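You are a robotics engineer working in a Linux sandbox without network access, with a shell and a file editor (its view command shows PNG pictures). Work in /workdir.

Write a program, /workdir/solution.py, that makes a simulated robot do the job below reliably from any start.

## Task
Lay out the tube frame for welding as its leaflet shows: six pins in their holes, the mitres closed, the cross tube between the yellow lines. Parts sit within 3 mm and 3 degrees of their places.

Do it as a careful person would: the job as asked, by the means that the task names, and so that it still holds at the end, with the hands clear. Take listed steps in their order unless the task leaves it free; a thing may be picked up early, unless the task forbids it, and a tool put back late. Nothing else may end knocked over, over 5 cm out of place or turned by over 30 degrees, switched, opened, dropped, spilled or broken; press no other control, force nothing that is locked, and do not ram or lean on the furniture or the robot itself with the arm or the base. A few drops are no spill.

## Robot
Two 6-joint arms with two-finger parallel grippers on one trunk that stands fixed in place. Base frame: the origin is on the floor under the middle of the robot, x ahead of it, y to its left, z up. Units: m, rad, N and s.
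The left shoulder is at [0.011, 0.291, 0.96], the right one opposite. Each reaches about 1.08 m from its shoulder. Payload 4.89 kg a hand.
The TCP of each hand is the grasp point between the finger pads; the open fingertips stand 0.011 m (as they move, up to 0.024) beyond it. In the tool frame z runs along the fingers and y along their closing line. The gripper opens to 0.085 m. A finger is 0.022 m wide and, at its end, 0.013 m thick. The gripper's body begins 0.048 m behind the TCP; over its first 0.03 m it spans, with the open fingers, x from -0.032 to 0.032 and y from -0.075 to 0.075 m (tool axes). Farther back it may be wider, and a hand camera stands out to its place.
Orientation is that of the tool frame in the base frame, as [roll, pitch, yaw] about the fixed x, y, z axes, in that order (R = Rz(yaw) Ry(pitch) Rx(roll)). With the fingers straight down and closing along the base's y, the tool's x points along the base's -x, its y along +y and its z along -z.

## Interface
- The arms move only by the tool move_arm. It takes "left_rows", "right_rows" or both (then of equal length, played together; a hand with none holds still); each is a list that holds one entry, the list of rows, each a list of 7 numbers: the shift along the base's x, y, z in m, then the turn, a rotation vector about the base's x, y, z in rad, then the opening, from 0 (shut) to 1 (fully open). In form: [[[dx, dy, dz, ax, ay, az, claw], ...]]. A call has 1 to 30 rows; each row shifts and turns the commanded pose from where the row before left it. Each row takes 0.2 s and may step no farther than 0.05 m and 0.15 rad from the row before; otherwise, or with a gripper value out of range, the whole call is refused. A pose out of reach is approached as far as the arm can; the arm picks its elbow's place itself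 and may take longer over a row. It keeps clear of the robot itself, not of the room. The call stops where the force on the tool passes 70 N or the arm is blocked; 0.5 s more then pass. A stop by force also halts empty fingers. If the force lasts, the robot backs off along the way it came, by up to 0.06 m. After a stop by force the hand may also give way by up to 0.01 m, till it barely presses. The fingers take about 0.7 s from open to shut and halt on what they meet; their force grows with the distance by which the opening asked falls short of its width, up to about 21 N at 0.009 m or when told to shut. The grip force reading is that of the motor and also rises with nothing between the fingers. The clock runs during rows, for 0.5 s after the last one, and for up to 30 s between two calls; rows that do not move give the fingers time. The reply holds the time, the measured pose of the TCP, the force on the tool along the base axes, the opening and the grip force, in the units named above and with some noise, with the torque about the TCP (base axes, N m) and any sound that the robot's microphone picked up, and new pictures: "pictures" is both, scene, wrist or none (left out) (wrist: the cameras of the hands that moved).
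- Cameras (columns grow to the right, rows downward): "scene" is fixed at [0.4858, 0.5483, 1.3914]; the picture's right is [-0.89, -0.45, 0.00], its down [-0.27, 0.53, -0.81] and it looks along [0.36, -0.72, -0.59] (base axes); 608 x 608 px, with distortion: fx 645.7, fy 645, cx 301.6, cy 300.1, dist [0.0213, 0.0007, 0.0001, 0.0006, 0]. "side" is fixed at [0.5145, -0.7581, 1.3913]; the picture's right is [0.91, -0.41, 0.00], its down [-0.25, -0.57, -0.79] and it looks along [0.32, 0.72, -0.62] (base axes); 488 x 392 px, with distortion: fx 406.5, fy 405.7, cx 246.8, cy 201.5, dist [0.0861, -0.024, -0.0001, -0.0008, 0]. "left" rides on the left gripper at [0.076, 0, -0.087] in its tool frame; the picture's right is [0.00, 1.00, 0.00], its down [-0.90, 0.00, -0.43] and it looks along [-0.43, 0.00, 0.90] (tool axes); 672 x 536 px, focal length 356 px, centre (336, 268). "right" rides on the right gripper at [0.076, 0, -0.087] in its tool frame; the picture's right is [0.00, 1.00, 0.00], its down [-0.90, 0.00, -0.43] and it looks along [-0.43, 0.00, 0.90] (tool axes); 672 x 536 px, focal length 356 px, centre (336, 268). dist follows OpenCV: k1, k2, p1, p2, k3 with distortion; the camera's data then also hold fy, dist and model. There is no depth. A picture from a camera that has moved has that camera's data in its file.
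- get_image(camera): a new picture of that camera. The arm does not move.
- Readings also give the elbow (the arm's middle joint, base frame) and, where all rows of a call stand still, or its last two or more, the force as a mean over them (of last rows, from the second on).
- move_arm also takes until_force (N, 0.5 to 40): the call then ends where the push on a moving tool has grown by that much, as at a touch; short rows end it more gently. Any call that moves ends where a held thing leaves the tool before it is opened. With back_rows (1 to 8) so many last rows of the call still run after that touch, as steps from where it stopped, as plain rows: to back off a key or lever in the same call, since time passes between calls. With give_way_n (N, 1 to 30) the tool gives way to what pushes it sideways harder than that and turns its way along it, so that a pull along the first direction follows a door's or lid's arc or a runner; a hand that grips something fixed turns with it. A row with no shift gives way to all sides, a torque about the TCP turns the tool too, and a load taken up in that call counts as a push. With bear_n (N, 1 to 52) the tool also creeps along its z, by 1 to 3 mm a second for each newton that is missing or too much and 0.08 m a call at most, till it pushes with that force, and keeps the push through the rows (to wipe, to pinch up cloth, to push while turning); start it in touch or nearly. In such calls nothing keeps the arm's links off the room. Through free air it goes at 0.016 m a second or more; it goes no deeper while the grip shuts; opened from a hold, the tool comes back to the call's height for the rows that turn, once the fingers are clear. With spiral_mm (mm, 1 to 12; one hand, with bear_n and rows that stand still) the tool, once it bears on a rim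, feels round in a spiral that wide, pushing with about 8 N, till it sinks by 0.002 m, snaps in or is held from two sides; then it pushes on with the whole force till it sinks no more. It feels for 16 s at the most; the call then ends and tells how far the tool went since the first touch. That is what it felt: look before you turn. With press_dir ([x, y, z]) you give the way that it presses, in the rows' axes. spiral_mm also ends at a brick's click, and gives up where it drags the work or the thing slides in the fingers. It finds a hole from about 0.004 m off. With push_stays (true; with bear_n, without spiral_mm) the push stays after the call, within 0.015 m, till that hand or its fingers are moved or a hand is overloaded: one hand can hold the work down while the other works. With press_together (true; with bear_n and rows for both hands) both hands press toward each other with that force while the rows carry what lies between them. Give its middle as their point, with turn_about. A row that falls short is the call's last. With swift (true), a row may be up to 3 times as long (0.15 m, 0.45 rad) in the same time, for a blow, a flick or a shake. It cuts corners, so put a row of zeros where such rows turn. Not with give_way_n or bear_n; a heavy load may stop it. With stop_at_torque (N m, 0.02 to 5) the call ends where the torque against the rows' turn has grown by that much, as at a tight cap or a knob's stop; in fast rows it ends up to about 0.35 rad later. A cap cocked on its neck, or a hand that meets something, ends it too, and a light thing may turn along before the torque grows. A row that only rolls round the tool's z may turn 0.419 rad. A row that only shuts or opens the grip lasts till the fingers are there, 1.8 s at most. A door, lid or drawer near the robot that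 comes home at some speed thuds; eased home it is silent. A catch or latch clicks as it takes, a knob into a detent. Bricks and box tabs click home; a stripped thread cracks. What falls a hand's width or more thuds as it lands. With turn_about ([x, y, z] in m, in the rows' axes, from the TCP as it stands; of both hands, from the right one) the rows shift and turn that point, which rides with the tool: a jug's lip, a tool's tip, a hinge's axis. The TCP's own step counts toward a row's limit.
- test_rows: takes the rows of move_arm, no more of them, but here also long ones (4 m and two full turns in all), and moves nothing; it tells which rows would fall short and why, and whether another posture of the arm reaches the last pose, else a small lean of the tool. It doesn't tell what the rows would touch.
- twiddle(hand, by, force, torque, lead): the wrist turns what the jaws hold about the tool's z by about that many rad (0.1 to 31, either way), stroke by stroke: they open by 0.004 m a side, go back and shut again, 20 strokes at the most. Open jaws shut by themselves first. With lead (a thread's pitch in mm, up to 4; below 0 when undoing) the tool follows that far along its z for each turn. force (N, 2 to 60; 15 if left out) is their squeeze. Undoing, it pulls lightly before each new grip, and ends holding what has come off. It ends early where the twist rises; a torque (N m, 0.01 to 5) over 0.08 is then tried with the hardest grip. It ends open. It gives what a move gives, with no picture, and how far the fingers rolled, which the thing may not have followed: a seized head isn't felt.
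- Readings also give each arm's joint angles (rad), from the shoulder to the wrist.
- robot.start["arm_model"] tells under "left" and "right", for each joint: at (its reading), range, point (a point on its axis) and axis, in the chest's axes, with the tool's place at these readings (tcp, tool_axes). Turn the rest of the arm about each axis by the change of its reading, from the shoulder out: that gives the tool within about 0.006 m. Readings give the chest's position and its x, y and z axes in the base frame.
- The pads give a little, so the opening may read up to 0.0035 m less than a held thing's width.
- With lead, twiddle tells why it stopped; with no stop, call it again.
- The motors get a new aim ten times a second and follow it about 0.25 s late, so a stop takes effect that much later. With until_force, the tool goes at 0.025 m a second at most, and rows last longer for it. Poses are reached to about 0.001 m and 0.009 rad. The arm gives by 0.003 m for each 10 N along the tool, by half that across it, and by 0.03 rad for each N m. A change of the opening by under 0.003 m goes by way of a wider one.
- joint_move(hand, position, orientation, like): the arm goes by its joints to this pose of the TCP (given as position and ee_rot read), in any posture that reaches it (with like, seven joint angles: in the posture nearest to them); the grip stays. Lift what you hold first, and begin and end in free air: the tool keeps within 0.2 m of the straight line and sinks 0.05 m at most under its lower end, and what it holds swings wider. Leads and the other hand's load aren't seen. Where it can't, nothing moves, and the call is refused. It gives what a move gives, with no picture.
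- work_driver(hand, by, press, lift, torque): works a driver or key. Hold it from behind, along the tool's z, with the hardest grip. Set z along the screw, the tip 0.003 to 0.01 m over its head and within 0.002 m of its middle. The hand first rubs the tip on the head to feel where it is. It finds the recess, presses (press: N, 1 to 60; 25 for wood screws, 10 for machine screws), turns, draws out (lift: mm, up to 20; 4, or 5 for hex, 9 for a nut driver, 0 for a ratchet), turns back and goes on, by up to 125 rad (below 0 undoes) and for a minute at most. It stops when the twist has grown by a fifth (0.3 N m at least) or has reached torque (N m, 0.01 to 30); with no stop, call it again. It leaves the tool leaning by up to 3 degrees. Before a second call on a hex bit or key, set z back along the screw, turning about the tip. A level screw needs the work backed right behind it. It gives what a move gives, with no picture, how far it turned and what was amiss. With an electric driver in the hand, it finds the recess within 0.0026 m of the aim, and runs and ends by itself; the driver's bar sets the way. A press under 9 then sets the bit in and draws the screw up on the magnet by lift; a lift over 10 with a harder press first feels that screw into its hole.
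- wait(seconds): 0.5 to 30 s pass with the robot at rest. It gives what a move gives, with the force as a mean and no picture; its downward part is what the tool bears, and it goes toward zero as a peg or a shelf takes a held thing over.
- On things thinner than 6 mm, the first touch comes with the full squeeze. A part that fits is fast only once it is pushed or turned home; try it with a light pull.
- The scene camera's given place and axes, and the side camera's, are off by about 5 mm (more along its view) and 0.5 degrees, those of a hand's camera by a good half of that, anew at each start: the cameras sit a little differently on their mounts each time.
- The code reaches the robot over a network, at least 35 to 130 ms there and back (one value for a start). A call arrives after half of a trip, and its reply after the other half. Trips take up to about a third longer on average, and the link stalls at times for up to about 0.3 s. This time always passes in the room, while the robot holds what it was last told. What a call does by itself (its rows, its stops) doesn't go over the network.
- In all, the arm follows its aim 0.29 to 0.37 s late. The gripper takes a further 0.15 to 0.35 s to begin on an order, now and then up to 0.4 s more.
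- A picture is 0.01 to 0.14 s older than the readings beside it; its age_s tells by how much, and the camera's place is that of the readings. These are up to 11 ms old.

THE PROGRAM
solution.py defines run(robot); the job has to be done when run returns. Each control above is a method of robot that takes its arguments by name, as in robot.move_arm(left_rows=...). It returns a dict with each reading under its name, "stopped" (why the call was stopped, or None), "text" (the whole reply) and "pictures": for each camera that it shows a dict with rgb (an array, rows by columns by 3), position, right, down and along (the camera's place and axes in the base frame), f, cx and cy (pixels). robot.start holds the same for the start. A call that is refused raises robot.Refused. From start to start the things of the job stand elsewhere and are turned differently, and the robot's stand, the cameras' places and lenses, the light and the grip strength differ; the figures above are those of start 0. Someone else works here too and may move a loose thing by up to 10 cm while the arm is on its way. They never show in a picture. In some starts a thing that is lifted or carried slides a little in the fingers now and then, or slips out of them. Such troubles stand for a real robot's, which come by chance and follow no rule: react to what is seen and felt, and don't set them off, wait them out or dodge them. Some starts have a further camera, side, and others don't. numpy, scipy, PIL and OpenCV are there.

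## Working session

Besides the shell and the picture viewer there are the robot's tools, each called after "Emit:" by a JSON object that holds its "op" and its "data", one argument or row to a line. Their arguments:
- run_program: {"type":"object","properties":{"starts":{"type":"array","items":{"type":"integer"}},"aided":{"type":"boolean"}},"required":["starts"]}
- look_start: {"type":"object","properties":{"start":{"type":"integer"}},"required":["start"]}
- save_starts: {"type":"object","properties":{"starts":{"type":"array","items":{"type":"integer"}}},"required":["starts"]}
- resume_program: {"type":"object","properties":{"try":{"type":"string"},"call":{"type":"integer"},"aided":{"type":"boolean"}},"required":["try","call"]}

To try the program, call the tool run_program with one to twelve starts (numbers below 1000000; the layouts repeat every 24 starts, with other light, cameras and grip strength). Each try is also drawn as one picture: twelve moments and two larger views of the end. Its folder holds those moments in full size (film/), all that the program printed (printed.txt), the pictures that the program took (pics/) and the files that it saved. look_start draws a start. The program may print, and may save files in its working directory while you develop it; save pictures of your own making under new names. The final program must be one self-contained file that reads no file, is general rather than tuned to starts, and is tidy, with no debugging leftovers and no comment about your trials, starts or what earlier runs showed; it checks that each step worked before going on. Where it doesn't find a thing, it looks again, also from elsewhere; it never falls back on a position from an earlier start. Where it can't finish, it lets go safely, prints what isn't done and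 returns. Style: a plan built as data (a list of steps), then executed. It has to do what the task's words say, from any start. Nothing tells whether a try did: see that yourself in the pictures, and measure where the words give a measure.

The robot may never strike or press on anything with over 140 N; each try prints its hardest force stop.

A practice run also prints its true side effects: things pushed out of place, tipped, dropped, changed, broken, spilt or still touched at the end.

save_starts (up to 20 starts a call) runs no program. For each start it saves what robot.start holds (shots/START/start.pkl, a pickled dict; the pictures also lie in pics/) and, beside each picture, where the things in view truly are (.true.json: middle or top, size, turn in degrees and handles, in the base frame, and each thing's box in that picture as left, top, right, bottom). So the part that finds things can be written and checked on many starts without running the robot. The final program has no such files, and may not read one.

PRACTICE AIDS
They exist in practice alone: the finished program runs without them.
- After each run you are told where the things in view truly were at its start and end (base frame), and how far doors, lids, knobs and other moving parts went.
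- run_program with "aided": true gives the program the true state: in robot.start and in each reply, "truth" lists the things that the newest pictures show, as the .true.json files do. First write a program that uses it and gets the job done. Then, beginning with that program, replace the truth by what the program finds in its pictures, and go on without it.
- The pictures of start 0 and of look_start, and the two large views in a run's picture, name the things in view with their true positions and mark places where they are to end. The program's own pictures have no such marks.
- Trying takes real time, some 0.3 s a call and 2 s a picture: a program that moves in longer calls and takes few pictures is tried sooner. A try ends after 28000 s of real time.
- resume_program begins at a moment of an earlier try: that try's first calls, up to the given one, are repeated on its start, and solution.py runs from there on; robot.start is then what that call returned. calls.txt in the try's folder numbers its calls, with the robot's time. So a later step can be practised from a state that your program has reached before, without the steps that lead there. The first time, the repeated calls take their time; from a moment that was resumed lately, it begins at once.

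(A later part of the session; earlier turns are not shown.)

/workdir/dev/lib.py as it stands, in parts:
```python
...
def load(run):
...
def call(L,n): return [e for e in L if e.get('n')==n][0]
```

```bash
cd /workdir && cat src/3_arm.py src/4_job.py
```

```text
# ---------------------------------------------------------------- the arm

class Hand:
    """The right hand: what it can reach, its newest reading, and `aim`, the pose that it was last told."""

    def __init__(self, robot):
        self.robot = robot
        model = robot.start["arm_model"]["right"]
        pivots, axes = np.array(model["point"]), np.array(model["axis"])
        flat = pivots - np.outer(pivots @ axes[1], axes[1])
        self.shoulder = pivots[0] + robot.start["chest position"]
        self.upper_arm, self.forearm = np.linalg.norm(flat[3:5] - flat[[1, 3]], axis=1)
        self.wrist_offset = (pivots[6] - pivots[0]) @ axes[1]
        self.wrist_link = (pivots[4] - pivots[6]) @ axes[5]
        self.hand_length = (model["tcp"] - pivots[4]) @ axes[6]
        self.roll_limit = model["range"][6][1]
        self.note(robot.start)
        self.aim, self.claw = self.tool, 1.0

    def note(self, reading):
        self.reading = reading
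        self.tool = pose(reading["right_position"], Rotation.from_euler("xyz", reading["right_ee_rot"]).as_matrix())
        self.opening = reading["right_opening"]
        self.force = np.array(reading.get("right_mean force", reading["right_wrist_force"]))

    def joints(self, frame):
        """The shoulder's turn, the elbow's bend (0 when stretched out) and the wrist's roll for a pose."""
        wrist = frame[:3, 3] - self.hand_length * frame[:3, 2] - self.shoulder
        turn = heading(wrist) - np.arcsin(self.wrist_offset / np.hypot(*wrist[:2]))
        side = np.array([-np.sin(turn), np.cos(turn), 0])
        link = unit(np.cross(frame[:3, 2], side))
        span = np.linalg.norm(wrist - self.wrist_offset * side - self.wrist_link * link)
        bend = (span ** 2 - self.upper_arm ** 2 - self.forearm ** 2) / (2 * self.upper_arm * self.forearm)
        return turn, np.arccos(min(bend, 1)), np.arctan2(link @ frame[:3, 1], -link @ frame[:3, 0])

    def reaches(self, frame, bend=0.36):
        _, elbow, roll = self.joints(frame)
        return elbow > bend and abs(roll) < self.roll_limit - 0.04

    def line_to(self, start, end):
        """Poses along the straight way, with the wrist rolling the way round that it can."""
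        (turn0, _, roll0), (turn1, _, roll1) = self.joints(start), self.joints(end)
        shift, swing = end[:3, 3] - start[:3, 3], swing_between(start[:3, 2], end[:3, 2])
        twist = abs(roll1 - roll0 - turn1 + turn0)
        count = int(max(np.linalg.norm(shift) / 0.04, np.hypot(np.linalg.norm(swing), twist) / 0.12)) + 1
        frames = []
        for share in np.arange(1, count) / count:
            frame = pose(start[:3, 3] + shift * share, swing * share) @ pose(turn=start[:3, :3])
            frames.append(frame @ pose(turn=UP * (roll0 + (roll1 - roll0) * share - self.joints(frame)[2])))
        return frames + [end]

    def play(self, frames, rest=2, picture=False, **options):
        """Move through the poses. Gives why the arm stopped short, or None."""
        path, rows = [self.aim], []
        for frame in frames:
            step = np.r_[frame[:3, 3] - path[-1][:3, 3], turn_between(path[-1], frame)]
            count = int(max(np.linalg.norm(step[:3]) / 0.049, np.linalg.norm(step[3:]) / 0.149)) + 1
            rows += [[*(step / count).tolist(), self.claw]] * count
            path.append(frame)
        rows += [[0.0] * 6 + [self.claw]] * rest
        for first in range(0, len(rows), 30):
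            wanted = "wrist" if picture and first + 30 >= len(rows) else "none"
            self.note(self.robot.move_arm(right_rows=[rows[first:first + 30]], pictures=wanted, **options))
            stop = self.reading["stopped"] or ("out of reach" if "out of reach" in self.reading["text"] else None)
            if stop:
                self.aim = self.tool
                return stop
        self.aim = path[-1]
        return None

    def travel(self, end, height=0.0, **options):
        """Go to a pose through free air, across at no less than the given height."""
        over_start, over_end = (raised(frame, height) for frame in (self.aim, end))
        frames = self.line_to(over_start, over_end)
        if over_start[2, 3] > self.aim[2, 3] + 0.005:
            frames = [over_start, over_start] + frames
        if over_end[2, 3] > end[2, 3]:
            frames += [over_end, end]
        stop = self.play(frames, **options)
        self.aim = pose(0.7 * self.aim[:3, 3] + 0.3 * self.tool[:3, 3], 0.3 * turn_between(self.aim, self.tool)) \
            @ pose(turn=self.aim[:3, :3])
        return stop

    def feel_to(self, end, force, **options):
        """Go straight to a pose, or as far as a touch of this force. Gives whether it touched."""
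        start, way = self.aim, end[:3, 3] - self.aim[:3, 3]
        stop = self.play([end], until_force=force, **options)
        if stop and "as much as was asked" in stop:
            share = np.clip((self.tool[:3, 3] - start[:3, 3]) @ way / (way @ way + 1e-12), 0, 1)
            self.aim = pose(start[:3, 3] + share * way, share * turn_between(start, end)) @ pose(turn=start[:3, :3])
        return stop is not None

    def set_jaws(self, width, **options):
        self.claw = min(width / JAW_SPAN, 1.0)
        self.play([], rest=5, **options)

    def park_other(self):
        """Take the left hand out of the way, to the side."""
        shift = np.array([0.42, 0.45, 1.10]) - self.robot.start["left_position"]
        count = int(np.linalg.norm(shift) / 0.045) + 1
        self.robot.move_arm(left_rows=[[[*(shift / count).tolist(), 0, 0, 0, 1]] * count])

# ---------------------------------------------------------------- choosing a grip

def hand_points(opening):
    """Points all over the hand, its camera and the wrist, in the tool frame."""
    boxes = list(gripper_boxes(opening)) + list(np.array(HAND_BOXES))
    return np.vstack([box_points(box, np.clip(np.ceil((box[1] - box[0]) / 0.008), 3, 8).astype(int)) for box in boxes])


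def clearance(points, boxes):
    """How far the points stay from the boxes, each given as (pose of its middle, half its size)."""
    gaps = []
    for frame, half in boxes:
        outside = np.abs(apply(inverse(frame), points)) - half
        gaps.append((np.linalg.norm(outside.clip(0), axis=1) + outside.max(1).clip(None, 0)).min())
    return min(gaps)


def holds(kind):
    """Ways to hold a part: (cost, the tool's pose in the part's frame)."""
    if kind == "pin":
        return [(cost, pose(turn=attitude(0, lean * DEG))) for cost, lean in ((0, 35), (2, 39), (2, 30))]
    leans = ((0, 24), (1, 28), (1.5, 20), (3, 33), (3, 12), (4, 0), (5, -12), (6, -22))
    return [(cost + extra, pose(UP * height, attitude(side, lean * DEG)))
            for side in (0, np.pi) for cost, lean in leans for extra, height in ((0, 0.019), (1.5, 0.023))]


def spins(kind, picking):
    """Turns about a part's z that make no odds, or that the closing jaws take out: (cost, pose)."""
    if kind == "pin":
        angles = [(0, angle) for angle in range(0, 360, 10)]
    elif picking:
        angles = [(0, 0), (1, 4), (1, -4), (2, 8), (2, -8)]
    else:
        angles = [(0, 0), (0, 180)] if kind == "cross" else [(0, 0)]
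    return [(cost, pose(turn=UP * angle * DEG)) for cost, angle in angles]


# ---------------------------------------------------------------- the job

class Failed(Exception):
    """A step did not work out."""


class Job:
    """What is known of the bench, and the steps that change it."""

    def __init__(self, robot):
        self.hand = Hand(robot)
        self.fix = np.zeros(9)
        self.plate = None
        self.loose, self.laid = [], {}

    # ---- looking

    def view(self):
        return View(self.hand.reading["pictures"]["right"], self.hand.tool, self.hand.opening, self.fix)

    def look(self, point, height, yaw, lean):
        """A picture from `height` above the point, with the point a little above the picture's middle."""
        for more, turn in itertools.product((0, 8, -8, 16, -16, 24, -24), (0, -12)):
            axes = attitude((yaw + turn) * DEG, (lean + more) * DEG)
            ray = axes @ SIGHT
            frame = pose(point + ray * height / ray[2] - axes @ CAMERA[:3, 3], axes)
            if self.hand.reaches(frame) and frame[2, 3] > self.hover - 0.005:
                self.hand.travel(frame, self.hover, picture=True)
                return self.view()
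        return None

    @property
    def hover(self):
        return 0.9 if self.plate is None else self.plate[2, 3] + 0.095

    @property
    def bench(self):
        return self.plate[2, 3] - PLATE_SIZE[2]

    def locate_plate(self):
        """Find the plate, and calibrate the hand's camera on its holes."""
        self.hand.park_other()
        for lookout in LOOKOUTS:
            self.hand.travel(pose(lookout, attitude(np.pi, 0)), picture=True)
            views = [self.view()]
            self.plate = find_plate(views[0])
            if self.plate is None:
                continue
            for x, y, height, yaw, lean in CALIBRATION_VIEWS:
                views.append(self.look(apply(self.plate, (x, y, 0)), height, yaw, lean))
            self.plate, self.fix, count, miss = calibrate([view for view in views if view], self.plate, np.zeros(9))
            if count > 60 and miss < 0.3:
                return
        raise Failed("the fixture plate was not found")

    def survey(self):
        """Find the loose parts."""
        self.hand.claw, self.loose = 1.0, []
        for x, y, height, yaw, lean in SURVEY_VIEWS:
            view = self.look(np.array([self.plate[0, 3] + x, self.plate[1, 3] + y, self.bench]), height, yaw, lean)
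            if view:
                self.learn(find_pins(view, self.bench + BLOCK_HEIGHT + PIN_HEAD) + find_tubes(view, [self.bench + TUBE_SIDE]))
            kinds = [part.kind for part in self.loose + list(self.laid.values())]
            if all(kinds.count(kind) >= sum(kind == other for other, _ in PLAN) for kind, _ in PLAN):
                return

    def learn(self, parts):
        for part in parts:
            if (np.abs(apply(inverse(self.plate), part.place))[:2] > PLATE_SIZE[:2] / 2).any():
                self.loose = [other for other in self.loose if not same(part, other)] + [part]

    def plate_in(self, view):
        """The plate's pose as this very view has it."""
        places, pixels = hole_pixels(view, self.plate, 0.003)
        if len(places) < 4:
            return self.plate
        fit = least_squares(lambda x: (view.pixels(apply(self.plate @ pose((x[0], x[1], 0), UP * x[2]), places)) - pixels).ravel(),
                            np.zeros(3), loss="soft_l1", f_scale=0.3, x_scale=1e-3)
        return self.plate @ pose((fit.x[0], fit.x[1], 0), UP * fit.x[2])

    # ---- planning

    def goal(self, target):
        """Where a part is to end, in the plate's frame."""
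        if target in HOLES:
            return pose(HOLES[target] + UP * PIN_HEAD)
        x, y, turn = SLOTS[target]
        return pose((x, y, TUBE_SIDE / 2), UP * turn * DEG)

    def obstacles(self, but):
        boxes = [(self.plate @ pose(-UP * PLATE_SIZE[2] / 2), PLATE_SIZE / 2), (pose(UP * (self.bench - 1)), np.array([9, 9, 1]))]
        return boxes + [part.box for part in self.loose + list(self.laid.values()) if part is not but]

    def best_pose(self, part, frame, hold, picking):
        """The cheapest tool pose that holds the part at `frame`: (cost, pose)."""
        points, boxes = hand_points(part.width + JAW_PLAY), self.obstacles(part)
        options = []
        for cost, spin in spins(part.kind, picking):
            tool = frame @ spin @ hold
            if self.hand.reaches(tool) and self.hand.reaches(raised(tool, self.hover)):
                _, elbow, roll = self.hand.joints(raised(tool, self.hover))
                options.append((cost + 4 * max(0.7 - elbow, 0) + 0.3 * abs(roll - self.hand.joints(self.hand.aim)[2]), tool))
        best = (np.inf, None)
        for cost, tool in sorted(options, key=lambda option: option[0]):
            if cost < best[0]:
                gap = clearance(apply(tool, points), boxes)
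                cost += np.inf if gap < 0.001 else 1500 * max(0.004 - gap, 0)
                best = min(best, (cost, tool), key=lambda option: option[0])
        return best

    def best_grip(self, part, goal):
        """The cheapest way to take the part to its goal: (cost, tool pose to pick it, hold)."""
        best = (np.inf, None, None)
        for cost, hold in sorted(holds(part.kind), key=lambda option: option[0]):
            if cost < best[0]:
                pick_cost, tool = self.best_pose(part, part.frame, hold, True)
                if cost + pick_cost < best[0]:
                    cost += pick_cost + self.best_pose(part, goal, hold, False)[0]
                    best = min(best, (cost, tool, hold), key=lambda option: option[0])
        return best

    # ---- handling

    def refit(self, view, part):
        """The part as this view shows it, near where it was; None if it is not there."""
        if part.kind == "pin":
            return fit_pin(view, part.frame)
        found = fit_tube([view], part, reaches=(7, 4, 2.5, 1.5))
        return found if found.score > 0.6 else None

    def pick(self, kind, goal):
        """Take a part of this kind. Gives it, with its frame in the tool's."""
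        hand = self.hand
        parts = [part for part in self.loose if part.kind == kind]
        if not parts:
            raise Failed("none was found")
        part = min(parts, key=lambda part: self.best_grip(part, goal)[0])
        _, tool, hold = self.best_grip(part, goal)
        if tool is None:
            raise Failed("no grip reaches it")
        self.loose.remove(part)
        grip = inverse(part.frame) @ tool
        hand.claw = (part.width + JAW_PLAY) / JAW_SPAN
        for height in (self.hover, tool[2, 3] + 0.035):
            hand.travel(raised(part.frame @ grip, height), height, picture=True)
            part = self.refit(self.view(), part)
            if part is None:
                hand.travel(raised(hand.aim, self.hover))
                raise Failed("it was no longer there")
        if hand.feel_to(part.frame @ grip, 8):
            hand.travel(raised(hand.aim, self.hover))
            raise Failed("the fingers met something on their way down")
        hand.set_jaws(0, picture=True)
        if abs(hand.opening - part.width) > 0.003:
            hand.set_jaws(part.width + JAW_PLAY)
            hand.travel(raised(hand.aim, self.hover))
            raise Failed("the jaws did not close on it")
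        held = pose((inverse(hand.tool) @ part.frame)[:3, 3] * [1, 0, 1], inverse(hold)[:3, :3])
        held = self.in_hand(Part(kind, held), (0, 1, 5))
        hand.travel(raised(hand.aim, self.hover), picture=True)
        return held

    def in_hand(self, held, free):
        """The held part as the newest picture shows it, with its frame in the tool's."""
        if self.hand.opening < held.width - 0.004:
            raise Failed("it left the fingers")
        part = Part(held.kind, self.hand.tool @ held.frame)
        if held.kind == "pin":
            found = fit_pin(self.view(), part.frame) or part
        else:
            found = fit_tube([self.view()], part, free, reaches=(12, 7, 4, 2.5, 1.5))
        return Part(held.kind, inverse(self.hand.tool) @ found.frame, found.score)

    def put(self, held, target):
        hand, goal = self.hand, self.plate @ self.goal(target)
        _, tool = self.best_pose(held, goal, inverse(held.frame), False)
        goal = tool @ held.frame
        hand.travel(shifted(tool, UP * 0.042), self.hover, picture=True)
        entry = {"long": 0.002, "short": -0.0007}.get(held.kind, 0.0)
        for attempt in range(5):
            held = self.in_hand(held, (0, 1, 2, 4, 5))
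            tool = goal @ pose((0, entry, 0)) @ inverse(held.frame)
            hand.travel(raised(tool, hand.aim[2, 3]))
            hand.feel_to(shifted(tool, -UP * 0.006), 10 if held.kind == "pin" else 4, picture=True)
            if hand.tool[2, 3] < tool[2, 3] + 0.004:
                break
            hand.travel(shifted(hand.aim, UP * 0.005), picture=True)
        if held.kind != "pin":
            resting = hand.tool @ held.frame
            resting = pose((*resting[:2, 3], goal[2, 3]), UP * heading(resting[:, 0]))
            held = self.in_hand(Part(held.kind, inverse(hand.tool) @ resting), (0, 1, 5))
            for attempt in range(7):
                miss = inverse(goal) @ hand.tool @ held.frame
                if np.abs(miss[:2, 3]).max() < 0.0004 + 0.0001 * attempt and abs(heading(miss[:, 0])) < 0.005:
                    break
                tool = goal @ inverse(held.frame)
                if np.linalg.norm((tool - hand.aim)[:2, 3]) < 0.001:
                    hand.play([shifted(tool, UP * 0.0015), tool])
                else:
                    hand.play([tool])
        hand.set_jaws(held.width + JAW_PLAY)
        hand.travel(raised(hand.aim, self.hover), picture=True)
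        found = self.refit(self.view(), Part(held.kind, goal))
        self.laid[target] = found or Part(held.kind, goal)

    def lay(self, kind, target):
        for _ in range(2):
            try:
                self.put(self.pick(kind, self.plate @ self.goal(target)), target)
                return
            except Failed as why:
                print(f"{kind} for {target}: {why}")
                self.survey()


def same(one, other):
    """Whether two sightings are of one part."""
    if "pin" in (one.kind, other.kind):
        return one.kind == other.kind and np.linalg.norm(one.place - other.place) < 0.02
    return overlap(one, other)


def run(robot):
    job = Job(robot)
    job.locate_plate()
    job.survey()
    for kind, target in PLAN:
        job.lay(kind, target)
    job.look(job.plate[:3, 3], 0.3, 350, 25)
```

```bash
cd /workdir && cat dev/lib.py dev/log.py dev/v2.py dev/slides.py dev/moves.py; ls runs; ls runs/010_start8; ls start0/pics; cat runs/010_start8/printed.txt
```

```text
import glob,pickle,time,sys
for f in sorted(glob.glob('/workdir/src/*.py')): exec(compile(open(f).read(),f,'exec'))
np.set_printoptions(suppress=True,linewidth=170,precision=4)
def rview(r,fix):
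    return View(r['pictures']['right'],toolof(r),r['right_opening'],fix)
def draw(view,parts,im=None):
    im=view.rgb[:,:,::-1].astype('u1').copy() if im is None else im
    for t in parts:
        pts=ring(40)*0.013 if t.kind=='pin' else tube_outline(t.kind,0.004)[0]
        for u in view.pixels(apply(t.frame,pts)): cv2.circle(im,(int(round(u[0])),int(round(u[1]))),0,(0,0,255),-1)
        u=view.pixels(t.place); cv2.putText(im,f'{t.kind} {t.score:.2f}',(int(u[0]),int(u[1])),0,0.4,(255,0,255))
    return im
def mont(ims,cols,out='/workdir/dev/a.png',scale=1):
    ims=list(ims)
    while len(ims)%cols: ims.append(ims[0]*0)
    M=np.vstack([np.hstack(ims[k:k+cols]) for k in range(0,len(ims),cols)])
    cv2.imwrite(out,cv2.resize(M,None,fx=scale,fy=scale,interpolation=cv2.INTER_AREA if scale<=1 else cv2.INTER_CUBIC))
KIND={'long mitred tube':'long','short mitred tube':'short','cross tube':'cross','locating pin':'pin'}
import os
def load(run):
    run=run if run.startswith('runs') else 'runs/'+run
    L=pickle.load(open(f'/workdir/{run}/log.pkl','rb'))
    for cam in ('right','left','scene','side'):
        fs=sorted(glob.glob(f'/workdir/{run}/pics/*_{cam}.png'),key=lambda f:int(os.path.basename(f).split('_')[0]))
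        fs=[f for f in fs if not os.path.basename(f).startswith('000')]
        es=[e for e in L[1:] if cam in e.get('pictures',{})]
        for e,f in zip(es[::-1],fs[::-1]): e['pictures'][cam]['file']=f
    return L[0],L[1:]
def fixof(L):
    n=[e for e in L if e.get('note')=='locate_plate' and 'fix' in e]; return (n[0]['plate'],n[0]['fix']) if n else (None,np.zeros(9))
def rgbof(run,e,cam='right'):
    run=run if run.startswith('runs') else 'runs/'+run
    return cv2.imread(e['pictures'][cam]['file'])[:,:,::-1].copy()
def lview(run,e,fix):
    r=dict(e); r['pictures']={'right':dict(e['pictures']['right'],rgb=rgbof(run,e))}; return rview(r,fix)
def toolof(r): return pose(r['right_position'],Rotation.from_euler('xyz',r['right_ee_rot']).as_matrix())
def call(L,n): return [e for e in L if e.get('n')==n][0]
from lib import *
st,L=load(sys.argv[1]); a,b=(int(sys.argv[2]),int(sys.argv[3])) if len(sys.argv)>3 else (0,9999)
n=0
def f(x,k=1000,d=1): return '['+' '.join(f'{v*k:.{d}f}' for v in x)+']'
def P(x):
    if isinstance(x,dict) and 'frame' in x: return f"{x['kind']}{f(x['frame'][:3,3])}h{np.degrees(heading(x['frame'][:,0])):.1f}/t{np.degrees(np.arccos(np.clip(x['frame'][2,2],-1,1))):.1f}({x['score']:.2f})"
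    if isinstance(x,np.ndarray) and x.shape==(4,4): return f(x[:3,3])+f'h{np.degrees(heading(x[:,0])):.2f}'
    if isinstance(x,list): return ' '.join(P(y) for y in x)
    return str(x)
for e in L:
    n=e.get('n',n)
    if not a<=n<=b: continue
    if 'note' in e:
        print('   #',e['note'],P(e['args']) if e['note'] in('lay','put') else '','->',e.get('error') or P(e['out']), P(e['loose']) if e.get('loose') else '', P(e['plate']) if e['note']=='locate_plate' and 'plate' in e else ''); continue
    if 'right_position' not in e: print(n,e['name']); continue
    T=toolof(e); s=f"{n} {e['t']:.0f}s {'/'.join(w.split(':')[0] for w in e['where'][-3:])} {f(T[:3,3])} y{np.degrees(heading(np.cross(UP,T[:3,1]))):.0f} F{f(e.get('right_mean force',e['right_wrist_force']),1)} o{e['right_opening']*1000:.1f}"
    if e['stopped']: s+=' STOP '+e['stopped'][:90].replace('(right hand)','').replace('the force on the tool changed by as much as was asked','touch')[:60]
    for k in e:
        if 'sound' in k or 'heard' in k: s+=f' {k}:{e[k]}'
    if e['pictures']:
        s+=' PIC'
        for t in e.get('truth',[]):
            if t['name'] in KIND and np.linalg.norm(np.array(t['centre'])-T[:3,3])<0.05: s+=f" <{KIND[t['name']]} {f(np.array(t['centre'])-T[:3,3],1000,0)} y{t['yaw']:.0f} t{t['tilt']}>"
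    print(s)
from lib import *
# usage: run n1,n2,... [cols scale]
run=sys.argv[1]; st,L=load(run); ns=[int(x) for x in sys.argv[2].split(',')]
ims=[]
for n in ns:
    im=rgbof(run,call(L,n))[:,:,::-1].copy(); cv2.putText(im,str(n),(5,20),0,0.7,(0,0,255),2); ims.append(im)
mont(ims,int(sys.argv[3]) if len(sys.argv)>3 else min(3,len(ims)),scale=float(sys.argv[4]) if len(sys.argv)>4 else 0.8)
from lib import *
# changes of the held part's pose relative to the tool, from truth
for run in sys.argv[1:]:
    st,L=load(run); ref=None
    for e in L:
        if 'n' not in e or not e['pictures'] or 'truth' not in e: continue
        T=toolof(e)
        if not 0.017<e['right_opening']<0.028: ref=None; continue
        c=[t for t in e['truth'] if t['name'] in KIND and np.linalg.norm(np.array(t['centre'])-T[:3,3])<0.06]
        if not c: continue
        t=min(c,key=lambda t:np.linalg.norm(np.array(t['centre'])-T[:3,3])); p=apply(inverse(T),t['centre'])*1000
        u=np.cross(UP,T[:3,1]); d=(np.array(t['centre'])-T[:3,3])*1000
        if ref is not None and (np.linalg.norm(p-ref[0])>2.0 or abs(t['tilt']-ref[1])>1.5):
            print(run,ref[2],'->',e['n'],e['where'][-2],KIND[t['name']],'tool shift',(p-ref[0]).round(1),'tilt',ref[1],'->',t['tilt'],'t',e['t'])
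        ref=(p,t['tilt'],e['n'])
from lib import *
# loose things that changed place between pictures without being held
for run in sys.argv[1:]:
    st,L=load(run); known=[dict(t) for t in st['truth']]; last=None
    for e in L:
        if 'note' in e and 'error' in e and e['note'] in('pick','put'): print(run[5:],'  after',last,e['error'])
        if 'n' in e: last=e['n']
        if 'truth' not in e or not e.get('pictures'): continue
        T=toolof(e)
        for t in e['truth']:
            c=np.array(t['centre'])
            if c[2]>0.775 or (e['right_opening']<0.028 and np.linalg.norm(c-T[:3,3])<0.05): continue
            k=[x for x in known if x['name']==t['name']]
            if not k: known.append(dict(t)); continue
            x=min(k,key=lambda x:np.linalg.norm(c-x['centre']))
            if np.linalg.norm(c-x['centre'])>0.01 and t['name']!='new roll' and t['name']!='leaflet': print(run[5:],e['n'],t['name'],x['centre'],x['yaw'],'->',t['centre'],t['yaw'],t['tilt'],'tool',T[:3,3]); known.append(dict(t))
002_start1
004_start0
005_start0
006_start0
007_start1
007_start11
007_start12
007_start13
007_start15
007_start17
007_start2
007_start21
007_start4
007_start6
007_start8
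007_start9
008_start0
008_start15
008_start9
009_start0
010_start1
010_start2
010_start3
010_start4
010_start5
010_start6
010_start7
010_start8
calls.txt
film
film.png
log.pkl
pics
printed.txt
solution.py
000_left.json
000_left.png
000_right.json
000_right.png
000_scene.json
000_scene.png
000_side.json
000_side.png
pin for A4: it left the fingers
pin for E1: none was found
pin for E1: none was found
```

View /workdir/start0/pics/000_scene.png

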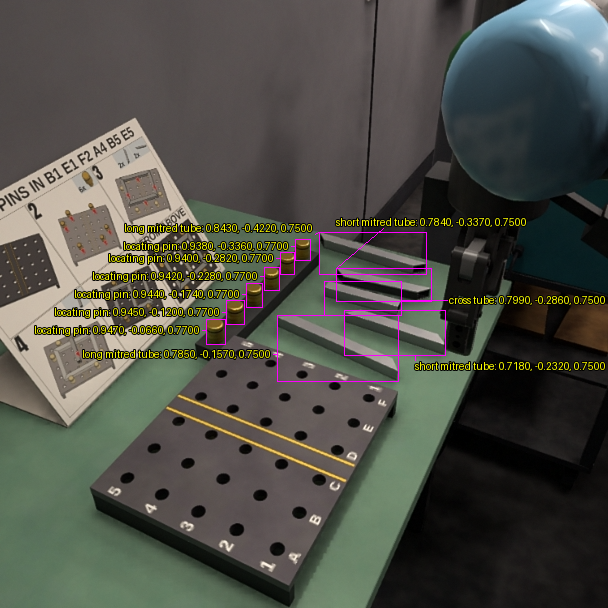

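```bash
cd /workdir/dev && python3 log.py 010_start7 72 135 | cut -c1-230
```

```text
72 192s g/put/set_jaws [685.6 -39.5 812.7] y-50 F[0.1 0.1 0.0] o38.8
73 194s g/put/travel [685.8 -40.3 875.3] y-50 F[-0.2 -0.1 0.5] o38.8 PIC
   # refit  -> pin[686.3 -40.6 811.9]h-50.0/t0.0(1.00)  
   # put pin[0.4 -0.1 1.2]h-0.0/t145.0(0.86) E1 -> None  
   # lay pin E1 -> None  
74 200s g/pick/travel [747.8 -168.7 876.8] y168 F[0.0 0.0 0.2] o31.8 PIC
   # refit  -> long[748.4 -168.5 749.9]h167.9/t0.0(0.86)  
75 202s g/pick/travel [745.9 -169.4 804.1] y168 F[0.4 -0.0 -0.7] o31.8 PIC
   # refit  -> long[748.3 -168.6 749.9]h168.0/t0.0(0.87)  
76 204s g/pick/feel_to [746.6 -167.5 773.0] y168 F[-0.8 -0.4 0.4] o31.8 STOP stopped in row 2 : touch; the 
77 206s g/pick/travel [746.3 -167.7 876.6] y168 F[-0.5 0.3 0.7] o31.8
   # pick  -> Failed('the fingers met something on their way down')  
78 212s survey/look/travel [632.6 -303.9 1097.7] y-18 F[0.0 -0.0 0.0] o85.2 PIC
   # survey  -> None short[724.7 -362.7 749.9]h2.6/t0.0(0.90) cross[760.3 -299.0 749.9]h-13.4/t0.0(0.89) long[773.9 -432.7 749.9]h-5.8/t0.0(0.82) long[748.8 -168.9 749.9]h168.0/t0.0(0.79) short[775.2 -242.8 749.9]h177.6/t0.0(0.74)
79 228s g/pick/travel [745.9 -170.7 877.1] y168 F[-0.2 0.3 -0.1] o32.3 PIC
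   # refit  -> long[748.0 -168.8 749.9]h167.9/t0.0(0.86)  
80 229s g/pick/travel [745.3 -169.4 806.8] y168 F[0.3 0.0 -0.5] o32.3 PIC
   # refit  -> long[748.7 -168.7 749.9]h167.9/t0.0(0.86)  
81 232s g/pick/feel_to [748.5 -169.0 773.6] y168 F[0.2 -0.0 0.0] o32.3
82 234s g/pick/set_jaws [748.6 -169.1 773.8] y168 F[-0.1 -0.1 0.7] o20.1 PIC <long [-1 0 -24] y168 t0>
   # in_hand  -> long[-10.0 0.0 21.7]h-0.3/t156.0(0.87)  
83 236s g/pick/travel [747.9 -168.7 875.9] y168 F[-0.6 -0.2 -1.4] o20.1 PIC <long [0 -0 -24] y168 t0>
   # pick  -> long[-10.0 0.0 21.7]h-0.3/t156.0(0.87)  
84 240s g/put/travel [863.8 34.0 855.8] y90 F[0.1 -0.0 -2.1] o20.1 PIC <long [0 0 -24] y90 t0>
   # in_hand  -> long[-8.7 0.2 22.0]h-0.3/t154.3(0.77)  
85 241s g/put/travel [861.0 33.5 856.3] y90 F[0.2 0.0 -2.4] o20.1
86 244s g/put/feel_to [860.6 33.6 815.5] y90 F[-0.7 0.9 -2.6] o20.1 STOP stopped in row 2 : touch; the  PIC <long [0 0 -23] y90 t0>
   # in_hand  -> long[-10.0 0.0 21.4]h-0.2/t154.7(0.85)  
87 246s lay/g/put [862.4 35.7 816.1] y90 F[-0.1 0.1 -1.2] o20.1
88 247s lay/g/put [862.5 34.9 816.4] y90 F[-0.0 0.2 -1.9] o20.1
89 249s g/put/set_jaws [862.5 34.9 816.4] y90 F[0.1 -0.2 -0.4] o32.3
90 251s g/put/travel [863.4 35.2 875.4] y90 F[-0.1 0.1 0.2] o32.3 PIC
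   # refit  -> long[862.6 35.3 791.9]h89.9/t0.0(0.88)  
   # put long[-10.0 0.0 21.7]h-0.3/t156.0(0.87) row 5 -> None  
   # lay long row 5 -> None  
91 255s g/pick/travel [773.4 -434.1 877.0] y174 F[0.1 -0.6 -0.2] o32.3 PIC
   # refit  -> long[773.5 -432.5 749.9]h-5.9/t0.0(0.89)  
92 256s g/pick/travel [777.1 -432.0 803.9] y174 F[0.4 0.3 -0.6] o32.3 PIC
   # refit  -> long[773.8 -432.7 749.9]h-6.0/t0.0(0.88)  
93 259s g/pick/feel_to [774.0 -432.0 768.7] y174 F[0.0 -0.1 0.1] o32.3
94 261s g/pick/set_jaws [774.1 -432.1 768.8] y174 F[-0.1 0.1 0.6] o20.2 PIC <long [-1 0 -19] y-6 t0>
   # in_hand  -> long[-7.3 -0.1 17.4]h-179.9/t156.0(0.72)  
95 263s g/pick/travel [771.2 -430.9 879.9] y174 F[-0.2 -0.0 -1.5] o20.2 PIC <long [-0 -0 -19] y-6 t0>
   # pick  -> long[-7.3 -0.1 17.4]h-179.9/t156.0(0.72)  
96 267s g/put/travel [711.9 35.1 853.4] y90 F[0.2 0.1 -2.6] o20.2 PIC <long [0 -0 -19] y-90 t0>
   # in_hand  -> long[-6.7 0.1 17.6]h180.0/t155.2(0.84)  
97 269s g/put/travel [713.5 33.5 852.5] y90 F[0.5 0.1 -2.3] o20.2
98 271s g/put/feel_to [712.7 31.3 810.9] y90 F[1.0 -0.4 -1.3] o20.2 STOP stopped in row 2 : touch; the  PIC <long [0 1 -19] y-90 t0>
   # in_hand  -> long[-7.5 0.1 17.5]h-179.9/t155.8(0.88)  
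99 273s lay/g/put [710.6 32.6 811.5] y90 F[-0.0 -0.1 -1.2] o20.2
100 274s lay/g/put [710.6 33.0 811.3] y90 F[-0.2 0.4 -0.8] o20.2
101 276s lay/g/put [711.0 32.2 811.4] y90 F[-0.0 0.2 -1.0] o20.2
102 277s lay/g/put [710.0 31.9 811.4] y90 F[-0.2 -0.2 -1.1] o20.2
103 279s lay/g/put [711.0 32.5 811.5] y90 F[-0.2 0.3 -0.9] o20.2
104 280s lay/g/put [711.3 31.6 811.4] y90 F[-0.0 0.5 -0.5] o20.2
105 282s lay/g/put [710.3 31.3 811.5] y90 F[0.0 0.3 -0.9] o20.2
106 284s g/put/set_jaws [710.2 31.2 811.2] y90 F[0.1 0.1 -0.2] o32.5
107 285s g/put/travel [709.2 30.9 877.2] y90 F[-0.2 -0.3 0.2] o32.5 PIC
   # refit  -> long[710.1 31.9 791.9]h-90.0/t0.0(0.89)  
   # put long[-7.3 -0.1 17.4]h-179.9/t156.0(0.72) row 1 -> None  
   # lay long row 1 -> None  
108 290s g/pick/travel [725.7 -362.8 876.3] y-177 F[-0.5 -0.8 -0.1] o32.5 PIC
   # refit  -> short[723.9 -362.6 749.9]h2.6/t0.0(0.90)  
109 292s g/pick/travel [726.5 -363.1 803.4] y-177 F[0.5 0.0 -0.8] o32.5 PIC
   # refit  -> short[724.1 -362.6 749.9]h2.5/t0.0(0.84)  
110 294s g/pick/feel_to [725.5 -363.7 768.4] y-177 F[-0.0 -0.1 -0.2] o32.5
111 296s g/pick/set_jaws [725.4 -363.7 768.5] y-177 F[-0.1 -0.1 0.2] o20.0 PIC <short [-1 -0 -18] y3 t0>
   # in_hand  -> short[-6.6 0.1 17.4]h179.6/t156.0(0.76)  
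112 298s g/pick/travel [728.5 -363.8 878.4] y-178 F[-0.5 -0.0 -0.5] o20.0 PIC <short [-2 -0 -18] y3 t0>
   # pick  -> short[-6.6 0.1 17.4]h179.6/t156.0(0.76)  
113 305s g/put/travel [783.9 136.4 852.4] y-0 F[0.4 0.7 -1.0] o20.0
114 306s g/put/travel [784.1 136.1 852.2] y-0 F[0.1 -0.2 -2.1] o20.0 PIC <short [1 -0 -18] y180 t0>
   # in_hand  -> short[-6.0 -0.0 17.5]h179.7/t153.9(0.60)  
115 307s g/put/travel [782.6 136.3 852.8] y-0 F[-0.1 0.3 -1.7] o20.0
116 310s g/put/feel_to [782.2 137.2 812.9] y-0 F[0.3 -0.5 -2.6] o20.0 STOP stopped in row 2 : touch; the  PIC <short [2 -0 -18] y180 t1>
   # in_hand  -> short[-6.2 -0.0 20.3]h179.8/t154.1(0.68)  
117 311s lay/g/put [781.5 135.8 812.5] y-0 F[-0.3 -0.1 -1.5] o20.0
118 313s lay/g/put [781.6 136.7 812.5] y-0 F[-0.1 -0.2 -2.0] o20.0
119 314s lay/g/put [780.9 135.5 813.1] y-0 F[-0.1 -0.1 -1.5] o20.0
120 316s lay/g/put [782.1 136.2 813.7] y-0 F[-0.2 0.1 -1.9] o20.0
121 317s lay/g/put [780.9 136.7 812.5] y-0 F[0.0 0.3 -1.3] o20.0
122 318s lay/g/put [780.3 136.3 812.6] y-0 F[-0.0 -0.3 -1.8] o20.0
123 320s lay/g/put [780.3 136.3 813.3] y-0 F[-0.1 0.1 -1.7] o20.0
124 322s g/put/set_jaws [780.3 136.3 813.2] y-0 F[-0.0 0.0 -0.3] o32.7
125 324s g/put/travel [779.8 137.5 876.4] y-0 F[-0.2 -0.0 0.1] o32.7 PIC
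   # refit  -> None  
   # put short[-6.6 0.1 17.4]h179.6/t156.0(0.76) column A -> None  
   # lay short column A -> None  
126 330s g/pick/travel [776.3 -242.8 876.9] y178 F[-0.2 -0.2 0.2] o32.7 PIC
   # refit  -> short[775.0 -242.6 749.9]h177.5/t0.0(0.88)  
127 332s g/pick/travel [772.7 -241.2 801.8] y178 F[0.4 -0.1 -0.5] o32.7 PIC
   # refit  -> short[775.1 -242.6 749.9]h177.6/t0.0(0.88)  
128 335s g/pick/feel_to [774.8 -241.5 765.7] y178 F[0.2 0.0 0.9] o32.7
129 337s g/pick/set_jaws [774.8 -241.4 766.4] y178 F[-0.2 0.5 2.1] o20.1 PIC <short [0 -1 -16] y177 t0>
   # in_hand  -> short[-7.1 -0.1 14.9]h0.1/t156.0(0.85)  
130 339s g/pick/travel [775.1 -240.4 874.6] y178 F[-0.5 -0.1 -0.5] o20.1 PIC <short [-0 -1 -17] y177 t0>
   # pick  -> short[-7.1 -0.1 14.9]h0.1/t156.0(0.85)  
131 345s g/put/travel [787.4 -67.3 853.0] y0 F[-0.1 0.1 -1.4] o20.1
132 346s g/put/travel [787.3 -67.5 852.9] y0 F[0.2 -0.0 -1.6] o20.1 PIC <short [-0 1 -17] y0 t0>
   # in_hand  -> short[-6.7 -0.1 16.3]h0.3/t154.6(0.71)  
133 348s g/put/travel [784.9 -66.0 852.6] y0 F[0.3 0.1 -1.5] o20.1
134 350s g/put/feel_to [786.3 -65.1 831.1] y0 F[0.3 0.2 -1.4] o20.1 STOP stopped in row 1 : touch; the  PIC <short [1 0 -16] y0 t1>
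135 351s g/put/travel [786.0 -65.1 836.3] y0 F[-0.2 0.1 -1.6] o20.1 PIC <short [0 0 -16] y0 t1>
   # in_hand  -> short[-7.4 -0.1 16.2]h0.1/t155.9(0.60)  
```

```bash
cd /workdir/dev && python3 log.py 010_start8 10 34 | cut -c1-260; python3 - <<'E'
from lib import *
st,L=load('010_start8')
e=call(L,26); print(e['text']); print(call(L,25)['text'][:1500])
print(st['truth'])
E
```

```text
10 46s survey/look/travel [635.3 -255.8 1098.6] y-18 F[0.1 -0.4 0.1] o85.3 PIC
   # survey  -> None pin[929.8 -408.1 795.8]h0.0/t0.0(0.83) pin[937.5 -354.8 795.8]h0.0/t0.0(0.78) pin[945.4 -301.6 795.8]h0.0/t0.0(0.75) pin[952.5 -249.1 795.8]h0.0/t0.0(0.72) pin[960.0 -195.3 795.8]h0.0/t0.0(0.50) pin[967.9 -141.9 795.8]h0.0/t0.0(0.67) short
11 58s g/pick/travel [959.4 -194.3 875.9] y-20 F[0.9 -0.2 -0.1] o38.4 PIC
   # refit  -> pin[962.1 -194.8 795.8]h0.0/t0.0(0.86)  
12 59s g/pick/travel [961.9 -195.2 831.2] y-20 F[0.1 0.4 -0.1] o38.4 PIC
   # refit  -> pin[962.1 -195.1 795.8]h0.0/t0.0(0.72)  
13 62s g/pick/feel_to [962.8 -194.6 796.3] y-20 F[-0.0 -0.2 -0.2] o38.4
14 64s g/pick/set_jaws [962.9 -194.6 796.4] y-20 F[0.0 0.1 0.3] o25.0 PIC <pin [-1 1 -26] y-98 t0>
   # in_hand  -> pin[-0.8 0.4 0.1]h0.0/t145.0(0.57)  
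15 66s g/pick/travel [963.2 -193.0 876.3] y-20 F[-0.1 0.0 -1.2] o25.0 PIC <pin [-1 0 -26] y-98 t0>
   # pick  -> pin[-0.8 0.4 0.1]h0.0/t145.0(0.57)  
16 70s g/put/travel [887.6 160.6 853.8] y10 F[-0.2 -0.1 -1.5] o25.0 PIC <pin [-2 0 -27] y-68 t0>
   # in_hand  -> pin[-1.0 0.2 0.0]h0.0/t145.0(0.93)  
17 71s g/put/travel [887.6 160.5 853.6] y10 F[-0.2 0.2 -1.7] o25.0
18 74s g/put/feel_to [887.4 159.6 812.2] y10 F[-0.4 -0.4 -0.8] o25.0 STOP stopped in row 2 : touch; the  PIC <pin [-1 0 -26] y-68 t0>
19 76s g/put/set_jaws [887.4 159.6 812.2] y10 F[-0.1 0.2 0.1] o37.5
20 78s g/put/travel [887.6 160.8 877.5] y10 F[-0.1 -0.2 0.2] o37.5 PIC
   # refit  -> pin[886.3 159.2 811.8]h10.0/t0.0(0.83)  
   # put pin[-0.8 0.4 0.1]h0.0/t145.0(0.57) B5 -> None  
   # lay pin B5 -> None  
21 81s g/pick/travel [967.0 -143.8 878.0] y-10 F[0.0 -0.5 0.1] o37.5 PIC
   # refit  -> pin[969.7 -141.2 795.8]h0.0/t0.0(0.69)  
22 82s g/pick/travel [972.0 -141.9 829.9] y-10 F[0.2 0.4 -0.2] o37.5 PIC
   # refit  -> pin[969.9 -141.4 795.8]h0.0/t0.0(0.72)  
23 85s g/pick/feel_to [970.4 -139.8 795.7] y-10 F[0.0 -0.1 -0.1] o37.5
24 87s g/pick/set_jaws [970.4 -140.0 795.8] y-10 F[0.1 -0.3 0.2] o25.8 PIC <pin [-0 0 -26] y-98 t0>
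   # in_hand  -> pin[-0.2 0.4 -0.1]h-0.0/t145.0(0.64)  
25 89s g/pick/travel [969.4 -143.9 878.3] y-10 F[-0.2 -0.1 -1.4] o25.8 PIC <pin [-0 -0 -26] y-98 t0>
   # pick  -> pin[-0.2 0.4 -0.1]h-0.0/t145.0(0.64)  
26 91s g/put/travel [879.9 97.1 875.8] y11 F[0.1 -1.9 -1.0] o0.0 STOP stopped in row 9 : the held thing left the tool; the command PIC
   # in_hand  -> Failed('it left the fingers')  
   # put pin[-0.2 0.4 -0.1]h-0.0/t145.0(0.64) A4 -> Failed('it left the fingers')  
27 95s survey/look/travel [638.1 -254.1 1100.7] y-18 F[-0.5 -0.3 0.3] o85.2 PIC
28 106s survey/look/travel [852.3 -150.8 926.8] y-15 F[1.0 0.2 0.0] o84.9 PIC
29 116s survey/look/travel [856.5 -309.3 928.5] y-25 F[-0.0 -0.1 0.1] o85.0 PIC
30 125s survey/look/travel [632.2 -6.4 1100.6] y-10 F[-0.7 0.5 0.2] o85.0 PIC
31 137s survey/look/travel [689.3 -213.7 1102.4] y180 F[-0.3 -0.1 0.2] o84.6 PIC
   # survey  -> None pin[931.2 -408.2 795.8]h0.0/t0.0(1.00) pin[953.9 -248.5 795.8]h0.0/t0.0(0.64) pin[938.4 -354.0 795.8]h0.0/t0.0(0.72) pin[945.4 -300.8 795.8]h0.0/t0.0(0.64) cross[786.2 -238.3 749.8]h-159.7/t0.0(0.86) short[773.8 -120.5 749.8]h175.0/t0.0(0.
32 153s g/pick/travel [931.5 -407.5 875.4] y80 F[0.3 -0.5 -0.5] o37.8 PIC
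   # refit  -> pin[931.3 -408.0 795.8]h0.0/t0.0(0.92)  
33 155s g/pick/travel [931.5 -408.5 829.0] y80 F[0.0 -0.4 -0.2] o37.8 PIC
   # refit  -> pin[931.0 -408.1 795.8]h0.0/t0.0(0.92)  
34 157s g/pick/feel_to [928.9 -407.6 795.2] y80 F[-0.3 0.1 -0.2] o37.8
t: 91.4
left_position: [0.4224, 0.4478, 1.1007]
left_ee_rot: [-3.142, 0.0, -3.14]
left_wrist_force: [-0.5, -0.4, 0.4]
left_ft_torque: [0.08, 0.03, 0.01]
left_opening: 0.0849
left_finger_force: 0.1
left_joint angles: [-0.457, -0.37, 0.0, 1.976, 1.606, 1.571, -0.457]
left_elbow: [-0.0777, 0.3438, 1.3566]
right_position: [0.8799, 0.0971, 0.8758]
right_ee_rot: [3.138, -0.595, 0.188]
right_wrist_force: [0.1, -1.9, -1.0]
right_ft_torque: [0.15, -0.02, 0.08]
right_opening: 0.0
right_finger_force: 18.8
right_joint angles: [0.464, 1.107, 0.0, 0.798, 2.482, 1.73, -2.911]
right_elbow: [0.3966, -0.2444, 1.149]
right joints allow a turn about the tool's z of: [5.934, 0.0]
chest position: [0.0001, -0.0007, 0.96]
chest axes: [[1.0, 0.0008, -0.0004], [-0.0008, 1.0, 0.0011], [0.0004, -0.0011, 1.0]]
stopped in row 9 (right hand): the held thing left the tool; the commanded pose is now the measured one
t: 89.1
left_position: [0.4223, 0.4489, 1.1001]
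left_ee_rot: [-3.142, 0.0, -3.141]
left_wrist_force: [-0.7, 0.2, -0.2]
left_mean force: [0.31, 0.06, -0.12]
left_ft_torque: [-0.01, 0.0, -0.01]
left_opening: 0.0849
left_finger_force: 0.0
left_joint angles: [-0.457, -0.37, 0.0, 1.976, 1.606, 1.571, -0.457]
left_elbow: [-0.0777, 0.3438, 1.3566]
right_position: [0.9694, -0.1439, 0.8783]
right_ee_rot: [3.14, -0.611, -0.174]
right_wrist_force: [0.1, 1.2, -2.7]
right_mean force: [-0.17, -0.07, -1.38]
right_ft_torque: [0.02, -0.04, 0.01]
right_opening: 0.0258
right_finger_force: 22.4
right_joint angles: [0.209, 1.059, 0.0, 0.894, 2.527, 1.789, -2.822]
right_elbow: [0.4205, -0.3354, 1.1695]
right joints allow a turn about the tool's z of: [5.76, -0.175]
chest position: [-0.0, 0.0001, 0.9601]
chest axes: [[1.0, 0.0, 0.0], [0.0, 1.0, 0.0], [0.0, 0.0, 1.0]]
[{'name': 'locating pin', 'centre': [0.97, -0.141, 0.77], 'size': [0.026, 0.026, 0.052], 'yaw': -98.0, 'tilt': 0, 'foot_top_z': [0.744, 0.796]}, {'name': 'locating pin', 'centre': [0.962, -0.194, 0.77], 'size': [0.026, 0.026, 0.052], 'yaw': -98.0, 'tilt': 0, 'foot_top_z': [0.744, 0.796]}, {'name': 'locating pin', 'centre': [0.954, -0.248, 0.77], 'size': [0.026, 0.026, 0.052], 'yaw': -98.0, 'tilt': 0, 'foot_top_z': [0.744, 0.796]}, {'name': 'locating pin', 'centre': [0.947, -0.301, 0.77], 'size': [0.026, 0.026, 0.052], 'yaw': -98.0, 'tilt': 0, 'foot_top_z': [0.744, 0.796]}, {'name': 'locating pin', 'centre': [0.939, -0.355, 0.77], 'size': [0.026, 0.026, 0.052], 'yaw': -98.0, 'tilt': 0, 'foot_top_z': [0.744, 0.796]}, {'name': 'locating pin', 'centre': [0.932, -0.408, 0.77], 'size': [0.026, 0.026, 0.052], 'yaw': -98.0, 'tilt': 0, 'foot_top_z': [0.744, 0.796]}, {'name': 'long mitred tube', 'centre': [0.77, -0.167, 0.75], 'size': [0.221, 0.02, 0.02], 'yaw': -178.0, 'tilt': 0, 'foot_top_z':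 [0.74, 0.76]}, {'name': 'short mitred tube', 'centre': [0.774, -0.12, 0.75], 'size': [0.171, 0.02, 0.02], 'yaw': 175.0, 'tilt': 0, 'foot_top_z': [0.74, 0.76]}, {'name': 'short mitred tube', 'centre': [0.786, -0.346, 0.75], 'size': [0.171, 0.02, 0.02], 'yaw': 168.0, 'tilt': 0, 'foot_top_z': [0.74, 0.76]}, {'name': 'long mitred tube', 'centre': [0.72, -0.427, 0.75], 'size': [0.221, 0.02, 0.02], 'yaw': 6.0, 'tilt': 0, 'foot_top_z': [0.74, 0.76]}, {'name': 'cross tube', 'centre': [0.786, -0.238, 0.75], 'size': [0.131, 0.02, 0.02], 'yaw': 20.0, 'tilt': 0, 'foot_top_z': [0.74, 0.76]}, {'name': 'new roll', 'centre': [0.766, 0.405, 0.758], 'size': [0.04, 0.04, 0.012], 'yaw': -90.0, 'tilt': 0, 'foot_top_z': [0.752, 0.764]}, {'name': 'black pin block', 'centre': [0.951, -0.274, 0.753], 'size': [0.32, 0.044, 0.026], 'yaw': -98.0, 'tilt': 0, 'foot_top_z': [0.74, 0.766]}]
```

```bash
cd /workdir/dev && python3 v2.py 010_start8 26,28,30,31 2 0.9; cat ../runs/010_start8/calls.txt | head -30 | cut -c1-200
```

```text
1 2.6 s move_arm
2 6.4 s move_arm
3 14.6 s move_arm
4 18.6 s move_arm
5 20.5 s move_arm
6 27.2 s move_arm
7 31.2 s move_arm
8 33.2 s move_arm
9 35.5 s move_arm
10 45.7 s move_arm
11 57.6 s move_arm
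12 59.2 s move_arm
13 61.9 s move_arm
14 64.0 s move_arm
15 65.9 s move_arm
16 69.5 s move_arm
17 71.0 s move_arm
18 73.8 s move_arm
19 76.0 s move_arm
20 77.6 s move_arm
21 80.8 s move_arm
22 82.4 s move_arm
23 85.0 s move_arm
24 87.2 s move_arm
25 89.1 s move_arm
26 91.4 s move_arm
27 95.2 s move_arm
28 106.4 s move_arm
29 115.5 s move_arm
30 124.9 s move_arm
```

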